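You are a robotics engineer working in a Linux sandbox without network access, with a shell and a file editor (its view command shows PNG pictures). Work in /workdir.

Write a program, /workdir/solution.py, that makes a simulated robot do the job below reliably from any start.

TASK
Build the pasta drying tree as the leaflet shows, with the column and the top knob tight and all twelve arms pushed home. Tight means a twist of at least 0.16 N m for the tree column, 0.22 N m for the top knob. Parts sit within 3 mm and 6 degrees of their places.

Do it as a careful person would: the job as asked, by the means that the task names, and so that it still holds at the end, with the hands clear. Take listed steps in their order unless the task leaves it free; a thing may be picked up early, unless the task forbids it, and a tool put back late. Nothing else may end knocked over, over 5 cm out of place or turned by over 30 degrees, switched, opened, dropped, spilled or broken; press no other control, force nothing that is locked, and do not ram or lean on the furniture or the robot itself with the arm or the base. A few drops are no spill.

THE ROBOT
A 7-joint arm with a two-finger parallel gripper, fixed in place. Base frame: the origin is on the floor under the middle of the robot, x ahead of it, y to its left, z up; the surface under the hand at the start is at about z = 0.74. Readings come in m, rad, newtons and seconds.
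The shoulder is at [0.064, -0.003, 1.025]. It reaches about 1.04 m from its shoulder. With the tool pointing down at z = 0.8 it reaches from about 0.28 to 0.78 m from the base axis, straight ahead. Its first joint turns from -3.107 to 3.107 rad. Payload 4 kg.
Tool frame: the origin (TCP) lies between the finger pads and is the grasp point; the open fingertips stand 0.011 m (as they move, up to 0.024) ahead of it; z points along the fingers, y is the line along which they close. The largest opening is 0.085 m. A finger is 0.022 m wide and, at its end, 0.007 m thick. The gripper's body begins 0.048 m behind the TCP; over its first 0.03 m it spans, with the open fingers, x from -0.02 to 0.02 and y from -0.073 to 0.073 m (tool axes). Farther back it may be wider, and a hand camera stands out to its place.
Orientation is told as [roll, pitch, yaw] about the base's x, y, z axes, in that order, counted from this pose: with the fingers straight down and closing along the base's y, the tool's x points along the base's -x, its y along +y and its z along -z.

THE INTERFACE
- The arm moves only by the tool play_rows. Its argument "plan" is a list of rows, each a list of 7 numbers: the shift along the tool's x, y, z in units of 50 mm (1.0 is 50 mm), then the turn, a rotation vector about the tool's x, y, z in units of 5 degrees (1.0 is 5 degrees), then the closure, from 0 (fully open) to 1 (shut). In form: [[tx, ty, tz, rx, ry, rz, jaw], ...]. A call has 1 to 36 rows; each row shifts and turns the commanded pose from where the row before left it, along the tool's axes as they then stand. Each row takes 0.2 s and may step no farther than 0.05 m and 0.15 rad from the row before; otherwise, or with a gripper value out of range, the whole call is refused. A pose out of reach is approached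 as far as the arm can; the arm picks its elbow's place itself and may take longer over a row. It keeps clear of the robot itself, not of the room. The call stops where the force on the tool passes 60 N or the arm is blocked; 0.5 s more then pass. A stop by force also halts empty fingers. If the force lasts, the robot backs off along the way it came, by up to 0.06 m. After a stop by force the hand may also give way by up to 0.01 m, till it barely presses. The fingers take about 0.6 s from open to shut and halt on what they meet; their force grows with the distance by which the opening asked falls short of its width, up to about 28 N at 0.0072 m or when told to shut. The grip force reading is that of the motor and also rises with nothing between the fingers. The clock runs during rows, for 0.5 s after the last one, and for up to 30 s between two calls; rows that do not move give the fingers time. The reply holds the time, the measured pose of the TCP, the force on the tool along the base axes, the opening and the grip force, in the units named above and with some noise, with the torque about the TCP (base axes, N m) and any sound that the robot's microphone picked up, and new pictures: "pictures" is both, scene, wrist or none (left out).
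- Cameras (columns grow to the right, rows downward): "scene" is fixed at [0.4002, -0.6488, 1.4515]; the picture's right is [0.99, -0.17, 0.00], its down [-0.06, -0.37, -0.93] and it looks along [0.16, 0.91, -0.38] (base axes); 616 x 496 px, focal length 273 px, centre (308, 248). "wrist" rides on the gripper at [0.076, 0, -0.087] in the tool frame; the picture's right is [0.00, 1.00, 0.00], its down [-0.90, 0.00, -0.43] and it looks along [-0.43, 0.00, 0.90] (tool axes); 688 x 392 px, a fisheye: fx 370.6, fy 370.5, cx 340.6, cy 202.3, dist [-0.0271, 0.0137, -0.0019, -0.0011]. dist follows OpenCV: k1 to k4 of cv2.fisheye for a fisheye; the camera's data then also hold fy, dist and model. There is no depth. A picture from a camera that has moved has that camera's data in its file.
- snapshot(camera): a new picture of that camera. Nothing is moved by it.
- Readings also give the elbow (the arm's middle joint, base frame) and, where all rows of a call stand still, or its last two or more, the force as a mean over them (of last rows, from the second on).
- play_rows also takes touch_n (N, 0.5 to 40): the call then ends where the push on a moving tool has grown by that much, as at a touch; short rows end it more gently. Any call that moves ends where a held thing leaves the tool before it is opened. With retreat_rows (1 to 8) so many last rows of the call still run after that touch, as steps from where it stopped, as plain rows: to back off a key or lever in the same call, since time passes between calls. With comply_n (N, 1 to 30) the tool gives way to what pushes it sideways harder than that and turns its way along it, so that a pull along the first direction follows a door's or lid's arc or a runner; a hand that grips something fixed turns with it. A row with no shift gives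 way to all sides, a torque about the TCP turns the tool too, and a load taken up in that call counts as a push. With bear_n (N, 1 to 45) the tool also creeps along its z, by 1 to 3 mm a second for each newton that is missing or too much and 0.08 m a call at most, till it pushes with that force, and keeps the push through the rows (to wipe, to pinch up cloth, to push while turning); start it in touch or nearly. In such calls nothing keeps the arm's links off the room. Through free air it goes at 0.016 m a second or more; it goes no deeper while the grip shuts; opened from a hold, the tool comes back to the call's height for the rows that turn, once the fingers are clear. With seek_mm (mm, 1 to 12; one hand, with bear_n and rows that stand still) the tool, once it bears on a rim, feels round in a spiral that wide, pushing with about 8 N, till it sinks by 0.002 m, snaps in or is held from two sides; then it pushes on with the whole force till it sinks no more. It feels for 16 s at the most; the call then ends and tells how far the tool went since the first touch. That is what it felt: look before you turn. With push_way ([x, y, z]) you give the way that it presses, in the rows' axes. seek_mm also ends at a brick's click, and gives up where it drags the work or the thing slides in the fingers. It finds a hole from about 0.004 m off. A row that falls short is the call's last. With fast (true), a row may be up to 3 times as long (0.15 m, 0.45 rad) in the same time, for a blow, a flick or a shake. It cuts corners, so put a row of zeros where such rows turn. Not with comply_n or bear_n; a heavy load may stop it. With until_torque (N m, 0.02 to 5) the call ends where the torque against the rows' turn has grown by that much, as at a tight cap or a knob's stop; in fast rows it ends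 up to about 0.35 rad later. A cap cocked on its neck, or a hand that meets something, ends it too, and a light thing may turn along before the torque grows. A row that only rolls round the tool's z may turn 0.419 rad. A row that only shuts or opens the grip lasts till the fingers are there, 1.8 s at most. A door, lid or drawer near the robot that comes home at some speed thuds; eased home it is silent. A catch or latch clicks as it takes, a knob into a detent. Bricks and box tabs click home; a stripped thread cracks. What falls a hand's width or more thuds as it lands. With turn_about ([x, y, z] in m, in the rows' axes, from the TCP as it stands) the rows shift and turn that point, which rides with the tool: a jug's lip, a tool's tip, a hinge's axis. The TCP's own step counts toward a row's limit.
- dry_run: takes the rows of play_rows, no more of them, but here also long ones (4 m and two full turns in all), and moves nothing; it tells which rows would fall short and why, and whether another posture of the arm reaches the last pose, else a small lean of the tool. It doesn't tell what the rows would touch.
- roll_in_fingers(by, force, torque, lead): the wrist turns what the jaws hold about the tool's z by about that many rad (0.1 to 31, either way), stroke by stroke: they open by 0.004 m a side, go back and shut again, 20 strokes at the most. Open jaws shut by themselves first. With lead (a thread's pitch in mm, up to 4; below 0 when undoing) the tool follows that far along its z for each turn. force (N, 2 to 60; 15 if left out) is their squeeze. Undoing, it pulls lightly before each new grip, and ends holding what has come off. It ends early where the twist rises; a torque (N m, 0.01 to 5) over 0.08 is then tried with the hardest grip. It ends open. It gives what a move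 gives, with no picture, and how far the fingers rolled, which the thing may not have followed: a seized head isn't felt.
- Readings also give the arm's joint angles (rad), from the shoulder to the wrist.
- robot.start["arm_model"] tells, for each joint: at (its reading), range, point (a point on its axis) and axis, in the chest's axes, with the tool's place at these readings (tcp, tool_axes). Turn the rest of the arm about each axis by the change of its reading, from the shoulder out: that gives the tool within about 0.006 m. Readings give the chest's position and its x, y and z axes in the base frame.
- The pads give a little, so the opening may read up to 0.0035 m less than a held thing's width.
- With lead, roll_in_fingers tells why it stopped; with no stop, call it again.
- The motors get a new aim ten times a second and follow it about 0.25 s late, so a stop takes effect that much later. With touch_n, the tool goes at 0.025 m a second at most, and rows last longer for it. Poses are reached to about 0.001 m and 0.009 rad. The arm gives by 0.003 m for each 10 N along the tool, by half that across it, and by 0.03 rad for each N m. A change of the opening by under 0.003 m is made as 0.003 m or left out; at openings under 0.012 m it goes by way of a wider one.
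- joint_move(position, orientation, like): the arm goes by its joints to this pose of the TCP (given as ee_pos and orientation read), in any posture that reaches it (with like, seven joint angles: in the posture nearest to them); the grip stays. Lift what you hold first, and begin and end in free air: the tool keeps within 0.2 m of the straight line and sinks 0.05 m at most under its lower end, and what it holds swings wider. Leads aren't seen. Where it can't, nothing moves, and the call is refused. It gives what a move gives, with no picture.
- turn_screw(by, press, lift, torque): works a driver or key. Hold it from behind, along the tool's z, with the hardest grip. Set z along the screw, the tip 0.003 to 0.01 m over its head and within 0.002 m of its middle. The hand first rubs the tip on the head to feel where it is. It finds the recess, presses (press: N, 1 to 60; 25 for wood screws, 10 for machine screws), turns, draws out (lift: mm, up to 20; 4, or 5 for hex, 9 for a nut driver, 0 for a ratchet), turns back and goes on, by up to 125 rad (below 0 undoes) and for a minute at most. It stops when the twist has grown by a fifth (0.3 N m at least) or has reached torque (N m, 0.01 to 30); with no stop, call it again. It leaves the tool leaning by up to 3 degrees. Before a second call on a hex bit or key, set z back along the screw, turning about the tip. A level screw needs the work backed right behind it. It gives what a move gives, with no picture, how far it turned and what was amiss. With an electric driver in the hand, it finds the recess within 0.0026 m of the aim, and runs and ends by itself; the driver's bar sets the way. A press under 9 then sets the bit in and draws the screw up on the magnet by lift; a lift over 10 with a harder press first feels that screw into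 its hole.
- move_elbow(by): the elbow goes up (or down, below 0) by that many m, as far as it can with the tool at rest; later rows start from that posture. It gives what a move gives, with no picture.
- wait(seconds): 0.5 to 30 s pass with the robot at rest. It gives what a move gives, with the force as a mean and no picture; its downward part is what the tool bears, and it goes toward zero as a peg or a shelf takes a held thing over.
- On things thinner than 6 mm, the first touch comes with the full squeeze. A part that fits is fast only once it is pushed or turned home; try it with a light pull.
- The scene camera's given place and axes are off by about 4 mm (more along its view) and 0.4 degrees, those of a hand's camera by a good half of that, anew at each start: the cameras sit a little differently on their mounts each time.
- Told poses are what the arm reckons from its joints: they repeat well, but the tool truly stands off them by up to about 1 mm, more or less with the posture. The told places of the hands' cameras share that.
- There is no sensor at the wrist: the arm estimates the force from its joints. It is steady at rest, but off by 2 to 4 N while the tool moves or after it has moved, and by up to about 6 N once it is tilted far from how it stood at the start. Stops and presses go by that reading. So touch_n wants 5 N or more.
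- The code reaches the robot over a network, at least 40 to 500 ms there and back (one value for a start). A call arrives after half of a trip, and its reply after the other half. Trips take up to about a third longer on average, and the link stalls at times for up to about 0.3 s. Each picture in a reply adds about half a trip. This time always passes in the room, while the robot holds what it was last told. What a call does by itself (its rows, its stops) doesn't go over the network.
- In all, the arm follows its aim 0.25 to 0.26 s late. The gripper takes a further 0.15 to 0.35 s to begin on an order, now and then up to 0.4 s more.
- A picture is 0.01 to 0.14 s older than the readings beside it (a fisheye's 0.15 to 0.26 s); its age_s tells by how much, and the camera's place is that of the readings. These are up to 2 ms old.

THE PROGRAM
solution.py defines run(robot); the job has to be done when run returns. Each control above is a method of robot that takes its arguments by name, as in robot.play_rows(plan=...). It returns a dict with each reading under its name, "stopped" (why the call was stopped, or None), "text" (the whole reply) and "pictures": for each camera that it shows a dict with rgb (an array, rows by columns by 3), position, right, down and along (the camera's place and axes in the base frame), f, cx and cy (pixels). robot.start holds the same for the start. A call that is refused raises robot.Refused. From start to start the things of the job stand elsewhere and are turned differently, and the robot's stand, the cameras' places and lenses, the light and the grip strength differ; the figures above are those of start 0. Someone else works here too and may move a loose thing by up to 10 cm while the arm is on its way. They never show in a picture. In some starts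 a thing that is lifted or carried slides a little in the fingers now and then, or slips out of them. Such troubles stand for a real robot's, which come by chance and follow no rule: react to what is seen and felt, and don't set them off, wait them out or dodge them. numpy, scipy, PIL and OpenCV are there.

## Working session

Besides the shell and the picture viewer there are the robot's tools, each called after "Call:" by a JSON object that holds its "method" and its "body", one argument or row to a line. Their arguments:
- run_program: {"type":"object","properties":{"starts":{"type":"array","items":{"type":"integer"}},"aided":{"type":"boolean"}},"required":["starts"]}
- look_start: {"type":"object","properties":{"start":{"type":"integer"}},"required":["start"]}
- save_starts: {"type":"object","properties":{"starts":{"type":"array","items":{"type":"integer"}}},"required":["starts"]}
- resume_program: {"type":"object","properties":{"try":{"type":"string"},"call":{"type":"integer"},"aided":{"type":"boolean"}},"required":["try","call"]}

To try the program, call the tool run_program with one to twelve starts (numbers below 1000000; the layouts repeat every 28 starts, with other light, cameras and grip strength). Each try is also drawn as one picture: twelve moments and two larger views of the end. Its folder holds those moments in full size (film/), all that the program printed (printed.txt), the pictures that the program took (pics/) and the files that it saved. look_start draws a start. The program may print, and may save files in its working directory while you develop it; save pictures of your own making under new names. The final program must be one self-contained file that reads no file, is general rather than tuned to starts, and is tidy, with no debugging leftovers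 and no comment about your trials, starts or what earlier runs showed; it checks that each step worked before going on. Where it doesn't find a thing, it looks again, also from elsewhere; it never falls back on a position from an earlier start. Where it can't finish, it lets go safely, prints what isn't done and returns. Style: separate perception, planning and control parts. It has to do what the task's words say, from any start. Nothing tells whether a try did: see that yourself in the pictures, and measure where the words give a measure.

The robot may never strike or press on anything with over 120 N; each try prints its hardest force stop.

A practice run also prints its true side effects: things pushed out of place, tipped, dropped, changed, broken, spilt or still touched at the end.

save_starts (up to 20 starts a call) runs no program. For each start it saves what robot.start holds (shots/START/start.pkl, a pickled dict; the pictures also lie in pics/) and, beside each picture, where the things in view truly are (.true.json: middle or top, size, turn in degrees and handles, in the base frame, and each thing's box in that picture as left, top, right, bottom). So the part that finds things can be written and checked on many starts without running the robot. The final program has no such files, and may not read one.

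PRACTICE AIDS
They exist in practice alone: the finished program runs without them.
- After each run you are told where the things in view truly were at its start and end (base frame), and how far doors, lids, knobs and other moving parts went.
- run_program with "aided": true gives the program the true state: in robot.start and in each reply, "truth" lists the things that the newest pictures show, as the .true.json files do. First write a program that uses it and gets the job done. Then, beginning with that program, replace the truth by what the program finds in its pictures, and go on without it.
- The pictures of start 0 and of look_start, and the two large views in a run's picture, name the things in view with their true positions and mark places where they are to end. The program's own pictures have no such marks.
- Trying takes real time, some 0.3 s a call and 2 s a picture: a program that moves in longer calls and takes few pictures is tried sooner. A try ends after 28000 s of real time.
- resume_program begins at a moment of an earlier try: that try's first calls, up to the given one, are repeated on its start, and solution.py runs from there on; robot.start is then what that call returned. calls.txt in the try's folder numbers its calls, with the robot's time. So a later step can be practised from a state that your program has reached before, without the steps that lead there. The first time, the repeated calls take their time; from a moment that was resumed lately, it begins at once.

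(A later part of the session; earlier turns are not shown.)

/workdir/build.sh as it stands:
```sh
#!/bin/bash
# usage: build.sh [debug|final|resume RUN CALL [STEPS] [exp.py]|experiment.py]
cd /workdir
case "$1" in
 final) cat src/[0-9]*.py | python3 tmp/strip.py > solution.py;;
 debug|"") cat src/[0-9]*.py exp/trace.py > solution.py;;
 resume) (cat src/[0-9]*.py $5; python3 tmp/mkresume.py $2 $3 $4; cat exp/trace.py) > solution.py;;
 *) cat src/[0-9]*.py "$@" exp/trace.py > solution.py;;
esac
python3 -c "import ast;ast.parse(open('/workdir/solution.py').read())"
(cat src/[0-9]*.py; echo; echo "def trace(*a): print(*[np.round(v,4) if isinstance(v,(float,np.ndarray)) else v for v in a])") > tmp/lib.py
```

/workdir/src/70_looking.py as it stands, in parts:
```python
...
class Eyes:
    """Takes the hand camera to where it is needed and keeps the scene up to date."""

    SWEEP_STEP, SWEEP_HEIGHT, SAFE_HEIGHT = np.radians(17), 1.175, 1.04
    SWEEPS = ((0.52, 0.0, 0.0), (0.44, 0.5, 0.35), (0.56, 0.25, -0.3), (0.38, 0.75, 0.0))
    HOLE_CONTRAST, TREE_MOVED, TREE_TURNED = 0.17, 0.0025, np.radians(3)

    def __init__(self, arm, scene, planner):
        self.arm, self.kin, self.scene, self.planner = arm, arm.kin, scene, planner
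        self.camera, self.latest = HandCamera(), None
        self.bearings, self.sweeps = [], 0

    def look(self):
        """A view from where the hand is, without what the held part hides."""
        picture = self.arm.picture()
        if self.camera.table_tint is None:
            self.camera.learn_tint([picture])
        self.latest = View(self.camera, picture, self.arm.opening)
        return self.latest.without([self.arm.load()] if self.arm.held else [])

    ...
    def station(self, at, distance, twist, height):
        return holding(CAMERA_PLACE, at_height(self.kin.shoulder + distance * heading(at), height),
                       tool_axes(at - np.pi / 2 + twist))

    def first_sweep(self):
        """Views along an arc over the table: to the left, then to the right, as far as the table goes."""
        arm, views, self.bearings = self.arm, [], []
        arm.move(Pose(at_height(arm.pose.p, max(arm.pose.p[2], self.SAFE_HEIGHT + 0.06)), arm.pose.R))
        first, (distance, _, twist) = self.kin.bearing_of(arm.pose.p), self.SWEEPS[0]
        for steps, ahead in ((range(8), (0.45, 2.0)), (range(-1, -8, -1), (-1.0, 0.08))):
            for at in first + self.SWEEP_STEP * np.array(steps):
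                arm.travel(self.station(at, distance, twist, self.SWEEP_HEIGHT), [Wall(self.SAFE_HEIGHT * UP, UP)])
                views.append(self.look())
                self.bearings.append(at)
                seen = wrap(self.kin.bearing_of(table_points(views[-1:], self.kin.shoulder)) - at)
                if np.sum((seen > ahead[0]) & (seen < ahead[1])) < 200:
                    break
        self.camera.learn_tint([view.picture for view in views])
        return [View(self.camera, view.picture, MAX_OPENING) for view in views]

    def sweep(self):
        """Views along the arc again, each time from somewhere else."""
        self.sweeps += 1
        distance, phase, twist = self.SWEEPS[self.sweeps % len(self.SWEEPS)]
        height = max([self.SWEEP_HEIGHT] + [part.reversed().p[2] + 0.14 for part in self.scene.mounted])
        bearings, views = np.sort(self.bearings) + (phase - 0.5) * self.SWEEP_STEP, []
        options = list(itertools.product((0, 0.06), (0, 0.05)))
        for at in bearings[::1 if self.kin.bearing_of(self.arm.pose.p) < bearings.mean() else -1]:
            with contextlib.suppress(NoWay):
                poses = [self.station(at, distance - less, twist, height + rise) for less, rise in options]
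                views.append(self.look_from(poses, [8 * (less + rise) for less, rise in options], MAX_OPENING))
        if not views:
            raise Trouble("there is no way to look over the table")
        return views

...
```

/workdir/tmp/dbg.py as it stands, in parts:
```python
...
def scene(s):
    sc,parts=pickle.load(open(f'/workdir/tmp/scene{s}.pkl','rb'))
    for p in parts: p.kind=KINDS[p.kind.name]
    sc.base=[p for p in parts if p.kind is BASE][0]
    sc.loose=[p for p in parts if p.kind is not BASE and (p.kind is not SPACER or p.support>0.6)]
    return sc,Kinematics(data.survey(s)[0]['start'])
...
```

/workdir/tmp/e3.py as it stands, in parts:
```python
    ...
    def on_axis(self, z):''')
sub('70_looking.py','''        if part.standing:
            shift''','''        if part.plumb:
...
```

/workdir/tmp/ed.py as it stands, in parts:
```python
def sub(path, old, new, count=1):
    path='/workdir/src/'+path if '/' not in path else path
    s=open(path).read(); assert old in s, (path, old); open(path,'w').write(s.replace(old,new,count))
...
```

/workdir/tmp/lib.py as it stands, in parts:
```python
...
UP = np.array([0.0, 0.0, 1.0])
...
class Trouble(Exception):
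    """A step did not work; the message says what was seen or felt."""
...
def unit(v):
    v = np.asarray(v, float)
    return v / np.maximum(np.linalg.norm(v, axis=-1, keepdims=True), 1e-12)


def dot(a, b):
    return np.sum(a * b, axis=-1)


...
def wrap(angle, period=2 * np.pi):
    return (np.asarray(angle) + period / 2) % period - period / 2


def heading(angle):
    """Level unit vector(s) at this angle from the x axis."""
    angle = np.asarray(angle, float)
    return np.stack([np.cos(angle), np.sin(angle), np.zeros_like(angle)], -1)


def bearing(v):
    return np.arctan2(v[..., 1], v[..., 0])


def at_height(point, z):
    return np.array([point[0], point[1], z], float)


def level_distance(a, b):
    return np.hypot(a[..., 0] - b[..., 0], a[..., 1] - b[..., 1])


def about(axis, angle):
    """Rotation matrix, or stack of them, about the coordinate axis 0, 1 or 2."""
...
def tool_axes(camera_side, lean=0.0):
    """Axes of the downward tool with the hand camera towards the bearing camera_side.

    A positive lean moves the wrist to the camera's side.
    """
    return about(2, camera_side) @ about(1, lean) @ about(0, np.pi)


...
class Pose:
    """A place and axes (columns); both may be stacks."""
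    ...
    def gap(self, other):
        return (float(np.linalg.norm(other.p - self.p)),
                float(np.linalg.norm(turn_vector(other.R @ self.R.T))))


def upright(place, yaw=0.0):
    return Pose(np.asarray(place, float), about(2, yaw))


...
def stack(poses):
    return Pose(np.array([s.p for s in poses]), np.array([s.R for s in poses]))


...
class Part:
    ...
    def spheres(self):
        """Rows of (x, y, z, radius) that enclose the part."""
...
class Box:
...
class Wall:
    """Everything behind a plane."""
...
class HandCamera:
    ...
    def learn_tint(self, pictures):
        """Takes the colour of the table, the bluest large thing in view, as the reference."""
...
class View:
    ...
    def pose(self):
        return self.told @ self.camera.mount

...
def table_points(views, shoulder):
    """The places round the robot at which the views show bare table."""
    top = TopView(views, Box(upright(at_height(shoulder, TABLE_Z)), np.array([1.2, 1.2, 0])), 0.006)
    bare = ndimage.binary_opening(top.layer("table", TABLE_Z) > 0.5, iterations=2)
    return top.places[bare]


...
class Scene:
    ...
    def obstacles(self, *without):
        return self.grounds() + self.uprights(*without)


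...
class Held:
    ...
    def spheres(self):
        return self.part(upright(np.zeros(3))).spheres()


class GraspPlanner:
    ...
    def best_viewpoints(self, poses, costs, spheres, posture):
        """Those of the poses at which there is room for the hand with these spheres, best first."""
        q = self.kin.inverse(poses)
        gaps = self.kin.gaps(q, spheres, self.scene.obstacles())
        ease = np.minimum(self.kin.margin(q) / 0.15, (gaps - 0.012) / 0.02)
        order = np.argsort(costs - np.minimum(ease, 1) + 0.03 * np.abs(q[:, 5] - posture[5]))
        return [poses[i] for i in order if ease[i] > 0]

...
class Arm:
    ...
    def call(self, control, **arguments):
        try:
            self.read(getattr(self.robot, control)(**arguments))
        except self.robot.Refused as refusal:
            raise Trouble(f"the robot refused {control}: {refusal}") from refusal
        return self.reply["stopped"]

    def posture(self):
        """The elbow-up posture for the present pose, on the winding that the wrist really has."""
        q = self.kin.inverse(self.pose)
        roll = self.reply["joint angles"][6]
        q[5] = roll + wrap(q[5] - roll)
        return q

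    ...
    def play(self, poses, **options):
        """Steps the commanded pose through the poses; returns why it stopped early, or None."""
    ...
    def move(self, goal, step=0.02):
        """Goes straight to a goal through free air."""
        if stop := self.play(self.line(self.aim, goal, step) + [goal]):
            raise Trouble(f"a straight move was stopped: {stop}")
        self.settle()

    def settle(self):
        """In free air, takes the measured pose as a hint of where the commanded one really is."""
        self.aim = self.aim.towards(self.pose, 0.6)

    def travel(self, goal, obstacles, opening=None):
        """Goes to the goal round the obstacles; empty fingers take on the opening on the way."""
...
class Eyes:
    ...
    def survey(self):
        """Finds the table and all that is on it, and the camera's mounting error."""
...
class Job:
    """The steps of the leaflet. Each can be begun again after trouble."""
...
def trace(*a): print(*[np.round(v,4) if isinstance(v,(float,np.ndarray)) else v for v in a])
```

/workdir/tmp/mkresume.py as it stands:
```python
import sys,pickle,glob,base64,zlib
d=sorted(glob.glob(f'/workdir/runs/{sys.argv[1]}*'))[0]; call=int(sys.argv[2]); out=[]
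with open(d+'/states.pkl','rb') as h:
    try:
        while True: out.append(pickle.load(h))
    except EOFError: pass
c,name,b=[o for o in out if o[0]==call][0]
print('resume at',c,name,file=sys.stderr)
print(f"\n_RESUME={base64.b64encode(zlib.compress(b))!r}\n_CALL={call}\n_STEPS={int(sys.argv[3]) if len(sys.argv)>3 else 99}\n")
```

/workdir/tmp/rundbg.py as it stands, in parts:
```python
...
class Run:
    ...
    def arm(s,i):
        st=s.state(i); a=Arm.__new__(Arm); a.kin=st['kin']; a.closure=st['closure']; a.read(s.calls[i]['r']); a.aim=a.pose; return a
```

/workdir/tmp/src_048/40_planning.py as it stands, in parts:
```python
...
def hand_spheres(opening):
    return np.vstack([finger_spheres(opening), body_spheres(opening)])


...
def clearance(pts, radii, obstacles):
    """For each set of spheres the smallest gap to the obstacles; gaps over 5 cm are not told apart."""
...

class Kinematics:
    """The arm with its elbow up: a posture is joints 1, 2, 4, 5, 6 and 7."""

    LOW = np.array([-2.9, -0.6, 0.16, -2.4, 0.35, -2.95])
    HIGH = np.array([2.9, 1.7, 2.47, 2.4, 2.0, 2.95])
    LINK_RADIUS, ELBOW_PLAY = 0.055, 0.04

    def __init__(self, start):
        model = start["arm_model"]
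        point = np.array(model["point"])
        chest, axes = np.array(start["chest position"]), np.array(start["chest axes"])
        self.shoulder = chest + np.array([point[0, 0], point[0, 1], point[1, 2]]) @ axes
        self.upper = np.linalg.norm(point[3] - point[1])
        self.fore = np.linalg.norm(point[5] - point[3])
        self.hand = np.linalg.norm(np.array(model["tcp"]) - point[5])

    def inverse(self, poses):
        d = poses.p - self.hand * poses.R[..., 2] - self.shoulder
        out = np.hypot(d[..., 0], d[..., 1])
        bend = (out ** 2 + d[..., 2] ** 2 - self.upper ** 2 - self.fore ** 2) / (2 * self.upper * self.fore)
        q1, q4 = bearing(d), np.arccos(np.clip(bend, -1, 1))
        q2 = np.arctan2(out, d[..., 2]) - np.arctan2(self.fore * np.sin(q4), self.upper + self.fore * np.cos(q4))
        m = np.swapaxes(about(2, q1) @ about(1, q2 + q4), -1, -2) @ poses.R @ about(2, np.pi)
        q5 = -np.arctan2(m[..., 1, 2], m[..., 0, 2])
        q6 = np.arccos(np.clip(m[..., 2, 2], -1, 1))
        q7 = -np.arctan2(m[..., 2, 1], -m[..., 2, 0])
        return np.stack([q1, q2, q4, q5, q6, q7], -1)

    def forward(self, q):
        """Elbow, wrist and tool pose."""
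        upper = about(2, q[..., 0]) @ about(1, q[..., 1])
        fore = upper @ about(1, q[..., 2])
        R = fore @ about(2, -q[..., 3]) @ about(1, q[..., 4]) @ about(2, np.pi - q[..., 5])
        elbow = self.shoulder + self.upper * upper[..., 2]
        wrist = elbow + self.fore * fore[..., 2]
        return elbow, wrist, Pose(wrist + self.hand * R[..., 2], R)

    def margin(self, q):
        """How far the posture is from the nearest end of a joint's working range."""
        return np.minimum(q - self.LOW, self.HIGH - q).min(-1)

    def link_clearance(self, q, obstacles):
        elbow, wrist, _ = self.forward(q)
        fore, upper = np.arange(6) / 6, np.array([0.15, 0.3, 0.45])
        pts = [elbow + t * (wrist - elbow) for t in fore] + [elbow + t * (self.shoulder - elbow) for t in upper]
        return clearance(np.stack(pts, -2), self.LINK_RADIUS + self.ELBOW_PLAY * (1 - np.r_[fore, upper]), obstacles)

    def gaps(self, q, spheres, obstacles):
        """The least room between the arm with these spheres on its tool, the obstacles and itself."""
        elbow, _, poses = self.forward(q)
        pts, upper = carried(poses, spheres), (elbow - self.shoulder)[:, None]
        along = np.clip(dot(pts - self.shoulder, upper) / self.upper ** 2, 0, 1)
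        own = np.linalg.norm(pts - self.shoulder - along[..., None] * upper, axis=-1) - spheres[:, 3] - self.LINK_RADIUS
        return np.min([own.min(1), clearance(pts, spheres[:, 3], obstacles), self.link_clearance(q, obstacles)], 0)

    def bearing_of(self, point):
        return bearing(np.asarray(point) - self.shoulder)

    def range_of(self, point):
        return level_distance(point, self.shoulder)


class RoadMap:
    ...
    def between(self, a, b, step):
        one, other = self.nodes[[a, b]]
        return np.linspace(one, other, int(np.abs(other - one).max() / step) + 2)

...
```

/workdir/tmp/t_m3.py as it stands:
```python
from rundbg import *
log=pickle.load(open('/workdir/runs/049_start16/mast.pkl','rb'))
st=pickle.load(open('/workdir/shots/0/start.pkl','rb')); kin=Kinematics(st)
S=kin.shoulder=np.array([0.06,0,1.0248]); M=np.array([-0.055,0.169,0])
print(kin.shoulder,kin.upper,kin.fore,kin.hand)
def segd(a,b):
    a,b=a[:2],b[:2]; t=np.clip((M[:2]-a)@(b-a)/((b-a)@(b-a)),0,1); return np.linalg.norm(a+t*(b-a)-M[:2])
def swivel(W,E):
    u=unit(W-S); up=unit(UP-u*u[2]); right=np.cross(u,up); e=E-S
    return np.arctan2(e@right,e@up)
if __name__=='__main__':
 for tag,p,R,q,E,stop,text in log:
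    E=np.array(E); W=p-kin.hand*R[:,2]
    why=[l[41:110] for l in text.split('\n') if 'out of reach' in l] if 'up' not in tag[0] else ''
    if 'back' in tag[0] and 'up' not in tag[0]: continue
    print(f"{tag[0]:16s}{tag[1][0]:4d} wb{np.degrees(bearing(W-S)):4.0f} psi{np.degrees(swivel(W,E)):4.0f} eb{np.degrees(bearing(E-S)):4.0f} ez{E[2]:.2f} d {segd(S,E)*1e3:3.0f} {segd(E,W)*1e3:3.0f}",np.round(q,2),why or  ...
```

```bash
cd /workdir; cp -r src tmp/src_049; cd tmp; python3 - <<'E'
from ed import *
between('40_planning.py','class Kinematics:','    def link_clearance','''class Kinematics:
    """The arm with its elbow as high as the robot's mast lets it be.

    A posture is the bearing of the wrist, the pitch of the upper arm before it swings aside, and joints 4 to 7.
    """

    LOW = np.array([-2.9, -0.6, 0.16, -2.4, 0.35, -2.95])
    HIGH = np.array([2.9, 1.7, 2.47, 2.4, 2.0, 2.95])
    LINK_RADIUS, ELBOW_PLAY, MAX_SWING = 0.055, 0.04, 0.95
    MAST = Box(upright((-0.055, 0.169, 1.1)), np.array([0.028, 0.028, 0.5]))
    HEAD = Box(upright((-0.02, 0.18, 1.53)), np.array([0.07, 0.06, 0.065]))
    UPPER_ROOM, FORE_ROOM = 0.06, 0.1       # how far from the mast's axis the links pass

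    def __init__(self, start):
        model = start["arm_model"]
        point = np.array(model["point"])
        chest, axes = np.array(start["chest position"]), np.array(start["chest axes"])
        self.shoulder = chest + np.array([point[0, 0], point[0, 1], point[1, 2]]) @ axes
        self.upper = np.linalg.norm(point[3] - point[1])
        self.fore = np.linalg.norm(point[5] - point[3])
        self.hand = np.linalg.norm(np.array(model["tcp"]) - point[5])

    def rise(self, q4):
        """The angle between the upper arm and the line from shoulder to wrist."""
        return np.arctan2(self.fore * np.sin(q4), self.upper + self.fore * np.cos(q4))

    def swing(self, q):
        """How far the elbow swings to the right, about the line to the wrist, for both links to pass the mast."""
        swing = np.zeros(q.shape[:-1])
        if np.all(q[..., 0] < np.pi / 2):
            return swing
        rise = self.rise(q[..., 2])
        line = about(2, q[..., 0]) @ about(1, q[..., 1] + rise)
        along, radius = self.upper * np.cos(rise), self.upper * np.sin(rise) + 1e-6
        wrist = self.shoulder + (along + self.fore * np.cos(q[..., 2] - rise))[..., None] * line[..., 2]
        for end, side, room in ((self.shoulder, -1, self.UPPER_ROOM), (wrist, 1, self.FORE_ROOM)):
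            graze = np.arcsin(np.minimum(room / level_distance(self.MAST.pose.p, end), 1))
            normal = heading(bearing(self.MAST.pose.p - end) + side * (graze + np.pi / 2))
            x, y, z = (dot(normal, line[..., i]) for i in range(3))
            share = (dot(normal, end - self.shoulder) - along * z) / (radius * np.hypot(x, y))
            needed = np.arctan2(-y, -x) - np.arccos(np.clip(share, -1, 1)) + np.maximum(share - 1, 0)
            swing = np.maximum(swing, needed * (side * z > 0) * (q[..., 0] > np.pi / 2))
        return swing

    def link_axes(self, q):
        """The axes of the upper arm and of the forearm."""
        rise = self.rise(q[..., 2])
        upper = about(2, q[..., 0]) @ about(1, q[..., 1] + rise) @ about(2, self.swing(q)) @ about(1, -rise)
        return upper, upper @ about(1, q[..., 2])

    def inverse(self, poses):
        d = poses.p - self.hand * poses.R[..., 2] - self.shoulder
        out = np.hypot(d[..., 0], d[..., 1])
        bend = (out ** 2 + d[..., 2] ** 2 - self.upper ** 2 - self.fore ** 2) / (2 * self.upper * self.fore)
        q4 = np.arccos(np.clip(bend, -1, 1))
        q = np.stack([bearing(d), np.arctan2(out, d[..., 2]) - self.rise(q4), q4], -1)
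        m = np.swapaxes(self.link_axes(q)[1], -1, -2) @ poses.R @ about(2, np.pi)
        q5 = -np.arctan2(m[..., 1, 2], m[..., 0, 2])
        q6 = np.arccos(np.clip(m[..., 2, 2], -1, 1))
        q7 = -np.arctan2(m[..., 2, 1], -m[..., 2, 0])
        return np.concatenate([q, np.stack([q5, q6, q7], -1)], -1)

    def forward(self, q):
        """Elbow, wrist and tool pose."""
        upper, fore = self.link_axes(q)
        R = fore @ about(2, -q[..., 3]) @ about(1, q[..., 4]) @ about(2, np.pi - q[..., 5])
        elbow = self.shoulder + self.upper * upper[..., 2]
        wrist = elbow + self.fore * fore[..., 2]
        return elbow, wrist, Pose(wrist + self.hand * R[..., 2], R)

    def margin(self, q):
        """How far the posture is from the nearest end of a working range."""
        return np.minimum(np.minimum(q - self.LOW, self.HIGH - q).min(-1), (self.MAX_SWING - self.swing(q)) / 2)

''')
sub('40_planning.py','''        return np.min([own.min(1), clearance(pts, spheres[:, 3], obstacles), self.link_clearance(q, obstacles)], 0)
''','''        return np.min([own.min(1), clearance(pts, spheres[:, 3], obstacles + [self.MAST, self.HEAD]),
                       self.link_clearance(q, obstacles), 0.2 * (self.MAX_SWING - self.swing(q))], 0)
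''')
between('70_looking.py','    def first_sweep','        self.camera.learn_tint([view','''    def first_sweep(self):
        """Views along an arc over the table: to the left, then to the right, as far as the table goes."""
        arm, views, self.bearings = self.arm, [], []
        arm.move(Pose(at_height(arm.pose.p, max(arm.pose.p[2], self.SAFE_HEIGHT + 0.06)), arm.pose.R))
        distance, _, twist = self.SWEEPS[0]
        for steps, ahead in ((range(8), (0.45, 2.0)), (range(-1, -8, -1), (-1.0, 0.08))):
            for at in np.minimum(self.first_bearing + self.SWEEP_STEP * np.array(steps), self.LEFTMOST):
                try:
                    arm.travel(self.station(at, distance, twist, self.SWEEP_HEIGHT), [Wall(self.SAFE_HEIGHT * UP, UP)])
                except NoWay:
                    break
                views.append(self.look())
                self.bearings.append(at)
                seen = wrap(self.kin.bearing_of(table_points(views[-1:], self.kin.shoulder)) - at)
                if np.sum((seen > ahead[0]) & (seen < ahead[1])) < 200 or at == self.LEFTMOST:
                    break
        if not views:
            raise Trouble("there is no way to look over the table")
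''')
sub('70_looking.py','''    SWEEP_STEP, SWEEP_HEIGHT, SAFE_HEIGHT = np.radians(17), 1.175, 1.04''','''    SWEEP_STEP, LEFTMOST, SWEEP_HEIGHT, SAFE_HEIGHT = np.radians(17), np.radians(125), 1.175, 1.04''')
sub('70_looking.py','''        self.bearings, self.sweeps = [], 0
''','''        self.first_bearing, self.bearings, self.sweeps = self.kin.bearing_of(arm.pose.p), [], 0
''')
sub('70_looking.py','''        bearings, views = np.sort(self.bearings) + (phase - 0.5) * self.SWEEP_STEP, []
''','''        bearings, views = np.minimum(np.sort(self.bearings) + (phase - 0.5) * self.SWEEP_STEP, self.LEFTMOST), []
''')
E
cd ..; ./build.sh; cd tmp; cat > t_m5.py <<'E'
from t_m3 import *
for tag,p,R,q,E,stop,text in log:
    if 'back' in tag[0] and 'up' not in tag[0]: continue
    if tag[1][0]%10 and not stop: continue
    E=np.array(E); W=p-kin.hand*R[:,2]
    qq=kin.inverse(Pose(p,R)); e,w,pose=kin.forward(qq)
    assert pose.gap(Pose(p,R))[0]<1e-6 and pose.gap(Pose(p,R))[1]<1e-6
    print(f"{tag[0]:18s} wb{np.degrees(bearing(W-S)):4.0f} psi{np.degrees(swivel(W,E)):4.0f} plan{np.degrees(kin.swing(qq)):4.0f} de {np.linalg.norm(e-E)*1e3:3.0f} d {segd(S,e)*1e3:3.0f} {segd(e,W)*1e3:3.0f} m {kin.margin(qq):.2f} g {kin.gaps(qq[None],hand_spheres(0.085),[])[0]*1e3:.0f}",np.round(q[4:],2),qq[3:].round(2),'STOP' if stop else '')
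E
python3 t_m5.py | grep -v "back up"
```

```text
[0.06   0.     1.0248] 0.4207774471142673 0.31447311490809515 0.3095026494232319
r45                wb  90 psi  -5 plan  -0 de  25 d 115 134 m 0.39 g 50 [-0.16  0.74  0.14] [ 0.    0.74 -0.  ] 
r45                wb 100 psi   1 plan   3 de   7 d  94 110 m 0.39 g 50 [0.   0.74 0.  ] [ 0.07  0.74 -0.06] 
r45                wb 110 psi   9 plan   9 de   1 d  85 102 m 0.40 g 50 [ 0.19  0.74 -0.17] [ 0.22  0.75 -0.21] 
r45                wb 120 psi  17 plan  16 de   2 d  78 100 m 0.33 g 50 [ 0.37  0.78 -0.34] [ 0.39  0.78 -0.36] 
r45                wb 130 psi  24 plan  24 de   0 d  66 100 m 0.27 g 50 [ 0.54  0.83 -0.48] [ 0.55  0.84 -0.5 ] 
r45                wb 140 psi  31 plan  36 de  24 d  60 117 m 0.16 g 50 [ 0.66  0.89 -0.58] [ 0.76  0.96 -0.68] 
r45                wb 149 psi  61 plan  64 de  15 d  60 167 m -0.08 g -33 [ 1.1   1.24 -0.94] [ 1.13  1.31 -0.97] STOP
r35                wb  90 psi   7 plan   0 de  38 d 115 117 m 0.22 g 50 [ 0.18  0.58 -0.18] [-0.    0.57  0.  ] 
r35                wb 100 psi   9 plan   3 de  29 d 100 100 m 0.24 g 50 [ 0.22  0.6  -0.22] [ 0.1   0.59 -0.1 ] 
r35                wb 110 psi  12 plan  11 de   7 d 107 100 m 0.27 g 50 [ 0.33  0.61 -0.32] [ 0.32  0.62 -0.32] 
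r35                wb 120 psi  21 plan  22 de   3 d 116 100 m 0.28 g 50 [ 0.56  0.68 -0.56] [ 0.59  0.69 -0.6 ] 
r35                wb 130 psi  30 plan  34 de  23 d 115 100 m 0.18 g 50 [ 0.74  0.76 -0.73] [ 0.81  0.82 -0.83] 
r35                wb 140 psi  38 plan  43 de  27 d  98 100 m 0.10 g 40 [ 0.87  0.86 -0.86] [ 0.93  0.94 -0.95] 
r35                wb 150 psi  44 plan  48 de  20 d  71 100 m 0.06 g 24 [ 0.95  0.94 -0.94] [ 0.99  1.   -1.  ] 
r35                wb 155 psi  50 plan  57 de  33 d  60 115 m -0.02 g -8 [ 1.02  1.03 -1.01] [ 1.07  1.14 -1.09] STOP
r52                wb  90 psi  10 plan   0 de  44 d 115 159 m 0.47 g 50 [ 0.19  0.9  -0.15] [-0.    0.88 -0.  ] 
r52                wb 100 psi  12 plan   3 de  40 d  92 133 m 0.45 g 50 [ 0.23  0.9  -0.18] [ 0.06  0.88 -0.05] 
r52                wb 110 psi  14 plan   9 de  21 d  77 119 m 0.40 g 50 [ 0.27  0.9  -0.21] [ 0.2   0.88 -0.16] 
r52                wb 120 psi  15 plan  16 de   2 d  63 112 m 0.34 g 50 [ 0.3   0.9  -0.24] [ 0.34  0.91 -0.27] 
r52                wb 130 psi  24 plan  29 de  22 d  60 128 m 0.22 g 50 [ 0.48  0.95 -0.38] [ 0.6   1.   -0.47] 
r52                wb 140 psi  48 plan  51 de  10 d  60 169 m 0.03 g 14 [ 0.9   1.17 -0.67] [ 0.94  1.21 -0.71] 
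r52                wb 144 psi  73 plan  70 de  17 d  60 199 m -0.13 g -53 [ 1.23  1.47 -0.86] [ 1.18  1.44 -0.85] STOP
in                 wb 100 psi  10 plan   3 de  31 d  92 125 m 0.45 g 50 [ 0.19  0.85 -0.16] [ 0.07  0.84 -0.06] 
r62                wb 133 psi  72 plan  70 de   4 d  60 213 m -0.14 g -55 [ 1.2   1.52 -0.6 ] [ 1.19  1.52 -0.6 ] STOP
r72                wb 118 psi  58 plan  58 de   0 d  60 218 m -0.03 g -13 [ 0.96  1.56 -0.24] [ 1.    1.57 -0.26] STOP
in                 wb 100 psi  48 plan   3 de 201 d  92 126 m 0.45 g 50 [ 0.91  1.14 -0.7 ] [ 0.05  0.84 -0.04] 
in                 wb  90 psi  47 plan   0 de 207 d 115 151 m 0.47 g 50 [ 0.9   1.12 -0.71] [-0.    0.83 -0.  ] 
lean in            wb  90 psi  33 plan   0 de 176 d 115 130 m -0.74 g 50 [ 2.05  0.57 -1.85] [-3.14  0.22  3.14] 
lean in            wb 100 psi  35 plan   2 de 173 d  93 105 m -0.53 g 50 [ 2.04  0.61 -1.83] [ 2.93  0.23 -2.91] 
lean in            wb 110 psi  37 plan   8 de 154 d  88 100 m -0.23 g 50 [ 2.04  0.63 -1.82] [ 2.63  0.26 -2.58] 
lean in            wb 120 psi  38 plan  17 de 114 d  88 100 m 0.00 g 50 [ 2.01  0.65 -1.79] [ 2.27  0.35 -2.17] 
lean in            wb 130 psi  41 plan  28 de  70 d  88 100 m 0.17 g 49 [ 2.01  0.7  -1.77] [ 2.09  0.52 -1.93] 
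lean in            wb 140 psi  43 plan  36 de  34 d  75 100 m 0.16 g 50 [ 2.01  0.72 -1.76] [ 2.02  0.64 -1.81] 
lean in            wb 150 psi  44 plan  48 de  20 d  60 112 m 0.06 g 23 [ 2.    0.74 -1.74] [ 1.97  0.82 -1.69] 
lean in            wb 154 psi  59 plan  61 de   8 d  60 127 m -0.05 g -22 [ 1.97  0.97 -1.6 ] [ 1.95  1.02 -1.58] STOP
in                 wb  90 psi  63 plan   0 de 278 d 115 144 m 0.44 g 50 [ 1.12  1.29 -0.88] [-0.01  0.79  0.01] 
lean right         wb  68 psi  87 plan   0 de 351 d 171 264 m 0.47 g 50 [ 0.87  1.23 -0.43] [-0.71  1.14  0.84] 
lean right         wb  77 psi  87 plan   0 de 349 d 149 229 m 0.47 g 50 [ 0.86  1.22 -0.42] [-0.71  1.14  0.84] 
lean right         wb  87 psi  88 plan   0 de 351 d 123 194 m 0.47 g 50 [ 0.87  1.22 -0.43] [-0.71  1.14  0.84] 
lean right         wb  98 psi  87 plan   1 de 345 d  95 163 m 0.47 g 50 [ 0.87  1.23 -0.42] [-0.69  1.13  0.83] 
lean right         wb 107 psi  86 plan   6 de 328 d  75 146 m 0.42 g 50 [ 0.86  1.22 -0.42] [-0.62  1.09  0.77] 
lean right         wb 117 psi  87 plan  13 de 305 d  60 138 m 0.36 g 50 [ 0.86  1.21 -0.42] [-0.51  1.03  0.68] 
lean right         wb 127 psi  87 plan  27 de 254 d  60 153 m 0.24 g 50 [ 0.87  1.22 -0.43] [-0.23  0.95  0.46] 
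lean right         wb 138 psi  86 plan  48 de 167 d  60 187 m 0.06 g 23 [ 0.85  1.22 -0.42] [0.19 0.96 0.09] 
high               wb  90 psi  -1 plan  -0 de   5 d 119 114 m 0.47 g 50 [-0.04  1.52  0.04] [ 0.    1.53 -0.  ] 
high               wb  96 psi   1 plan   1 de   1 d 111 100 m 0.46 g 50 [-0.    1.52  0.  ] [ 0.02  1.52 -0.01] STOP
high near          wb  90 psi   5 plan  -0 de  22 d 167 115 m 0.47 g 50 [ 0.04  1.46 -0.05] [ 0.    1.46 -0.  ] 
high near          wb 100 psi  15 plan   7 de  35 d 178 100 m 0.42 g 50 [ 0.18  1.48 -0.18] [ 0.08  1.47 -0.09] 
high near          wb 110 psi  22 plan  24 de   8 d 195 100 m 0.27 g 50 [ 0.27  1.5  -0.29] [ 0.28  1.51 -0.33] 
high near          wb 120 psi  31 plan  45 de  62 d 185 100 m 0.08 g 33 [ 0.36  1.53 -0.4 ] [ 0.5   1.62 -0.6 ] 
high near          wb 130 psi  52 plan  64 de  53 d 158 100 m -0.08 g -33 [ 0.59  1.66 -0.66] [ 0.68  1.78 -0.82] 
high near          wb 140 psi  64 plan  75 de  51 d 123 100 m -0.18 g -73 [ 0.7   1.75 -0.8 ] [ 0.77  1.88 -0.94] 
high near          wb 150 psi  73 plan  81 de  34 d  87 100 m -0.23 g -91 [ 0.78  1.84 -0.91] [ 0.8   1.93 -1.  ] 
high near          wb 158 psi  75 plan  82 de  28 d  60 100 m -0.24 g -95 [ 0.8   1.86 -0.93] [ 0.81  1.94 -1.01] STOP
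```

```bash
cd /workdir; cat > exp/x_mast2.py <<'E'
def run(robot):
    job = Job(robot); arm, kin, scene = job.arm, job.arm.kin, job.scene
    job.eyes.survey()
    trace("STEP", "surveyed")
    def psi():
        W = arm.pose.p - kin.hand * arm.pose.axis; u = unit(W - kin.shoulder); up = unit(UP - u * u[2]); e = np.array(arm.reply["elbow"]) - kin.shoulder
        return float(np.degrees(np.arctan2(e @ np.cross(u, up), e @ up)))
    def pose(b, rng, z, lean=0.0, side=np.pi, roll=0.0):
        b = np.radians(b)
        return Pose(at_height(kin.shoulder + rng * heading(b), z), tool_axes(b + side, lean) @ about(2, side + roll))
    def state(tag, stop=None):
        q = arm.posture()
        trace(tag, stop, "wb", float(np.degrees(q[0])), "psi", psi(), "plan", float(np.degrees(kin.swing(q))), "ez", arm.reply["elbow"][2], np.round(arm.reply["joint angles"], 2).tolist())
    try:
        arm.travel(pose(80, 0.45, 1.1), scene.obstacles())
        for b in range(85, 131, 5):
            goal = pose(b, 0.45, 1.1)
            stop = arm.play(arm.line(arm.aim, goal, 0.03) + [goal]); arm.settle(); state(f"high {b}", stop)
            if stop:
                arm.call("move_elbow", by=-0.02); arm.settle(); state("  lowered")
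    except Trouble as e:
        trace("TROUBLE", e)
    rng = np.random.default_rng(1); done = 0
    while done < 90:
        goal = pose(rng.uniform(80, 145), rng.uniform(0.3, 0.7), rng.choice([0.83, 0.9, 1.0, 1.1, 1.16]), rng.choice([0, 0.3, 0.8, 1.3]), rng.uniform(-np.pi, np.pi), rng.uniform(-np.pi, np.pi))
        if not job.planner.best_viewpoints(stack([goal]), np.zeros(1), arm.spheres(), arm.posture()) or kin.inverse(goal)[0] < 1.4:
            continue
        done += 1
        try:
            arm.travel(goal, scene.obstacles()); state(f"went {done}")
        except Trouble as e:
            q = kin.inverse(goal)
            state(f"FAILED {done} goal {q.round(2).tolist()} {kin.swing(q):.2f}", e)
E
./build.sh exp/x_mast2.py
```

```text
(no output)
```

Call:
{"method": "run_program", "body": {
  "starts": [16],
  "aided": true
}}

```text
start 16: the program ran to its end; ended at 632 s after 187 calls; force stops 0; side effects: none; picture: runs/050_start16/film.png
truly, at the start (base frame, m): marble base middle [0.111, 0.317, 0.759], turned -129.0 degrees; arm hub middle [-0.255, 0.381, 0.754], turned -114.0 degrees; tree spacer middle [0.21, 0.516, 0.75], turned -28.0 degrees; drying arm middle [-0.068, 0.516, 0.746], turned -87.0 degrees; drying arm middle [0.054, 0.487, 0.746], turned 13.0 degrees; drying arm middle [-0.234, 0.52, 0.762], turned 94.0 degrees; drying arm middle [-0.392, 0.442, 0.746], turned 166.0 degrees; arm hub middle [-0.363, 0.347, 0.754], turned 35.0 degrees; tree spacer middle [0.596, 0.275, 0.75], turned 45.0 degrees; drying arm middle [-0.148, 0.525, 0.762], turned 94.0 degrees; drying arm middle [-0.387, 0.577, 0.746], turned -115.0 degrees; drying arm middle [0.42, 0.497, 0.752], turned -175.0 degrees; drying arm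 middle [0.379, 0.348, 0.746], turned -174.0 degrees; arm hub middle [-0.079, 0.375, 0.754], turned 121.0 degrees; tree spacer middle [0.564, 0.354, 0.75], turned 5.0 degrees; drying arm middle [0.222, 0.629, 0.746], turned 156.0 degrees
truly, at the end (base frame, m): marble base middle [0.207, 0.341, 0.759], turned -130.0 degrees; arm hub middle [-0.255, 0.381, 0.754], turned -114.0 degrees; tree spacer middle [0.21, 0.516, 0.75], turned -28.0 degrees; drying arm middle [-0.068, 0.516, 0.746], turned -87.0 degrees; drying arm middle [0.054, 0.487, 0.746], turned 13.0 degrees; drying arm middle [-0.234, 0.52, 0.762], turned 94.0 degrees; drying arm middle [-0.392, 0.442, 0.746], turned 166.0 degrees; arm hub middle [-0.363, 0.347, 0.754], turned 35.0 degrees; tree spacer middle [0.596, 0.275, 0.75], turned 45.0 degrees; drying arm middle [-0.148, 0.525, 0.762], turned 94.0 degrees; drying arm middle [-0.387, 0.577, 0.746], turned -115.0 degrees; drying arm middle [0.42, 0.497, 0.752], turned -175.0 degrees; drying arm middle [0.379, 0.348, 0.746], turned -174.0 degrees; arm hub middle [-0.079, 0.375, 0.754], turned 121.0 degrees; tree spacer middle [0.564, 0.354, 0.75], turned 5.0 degrees; drying arm middle [0.222, 0.629, 0.746], turned 156.0 degrees
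```

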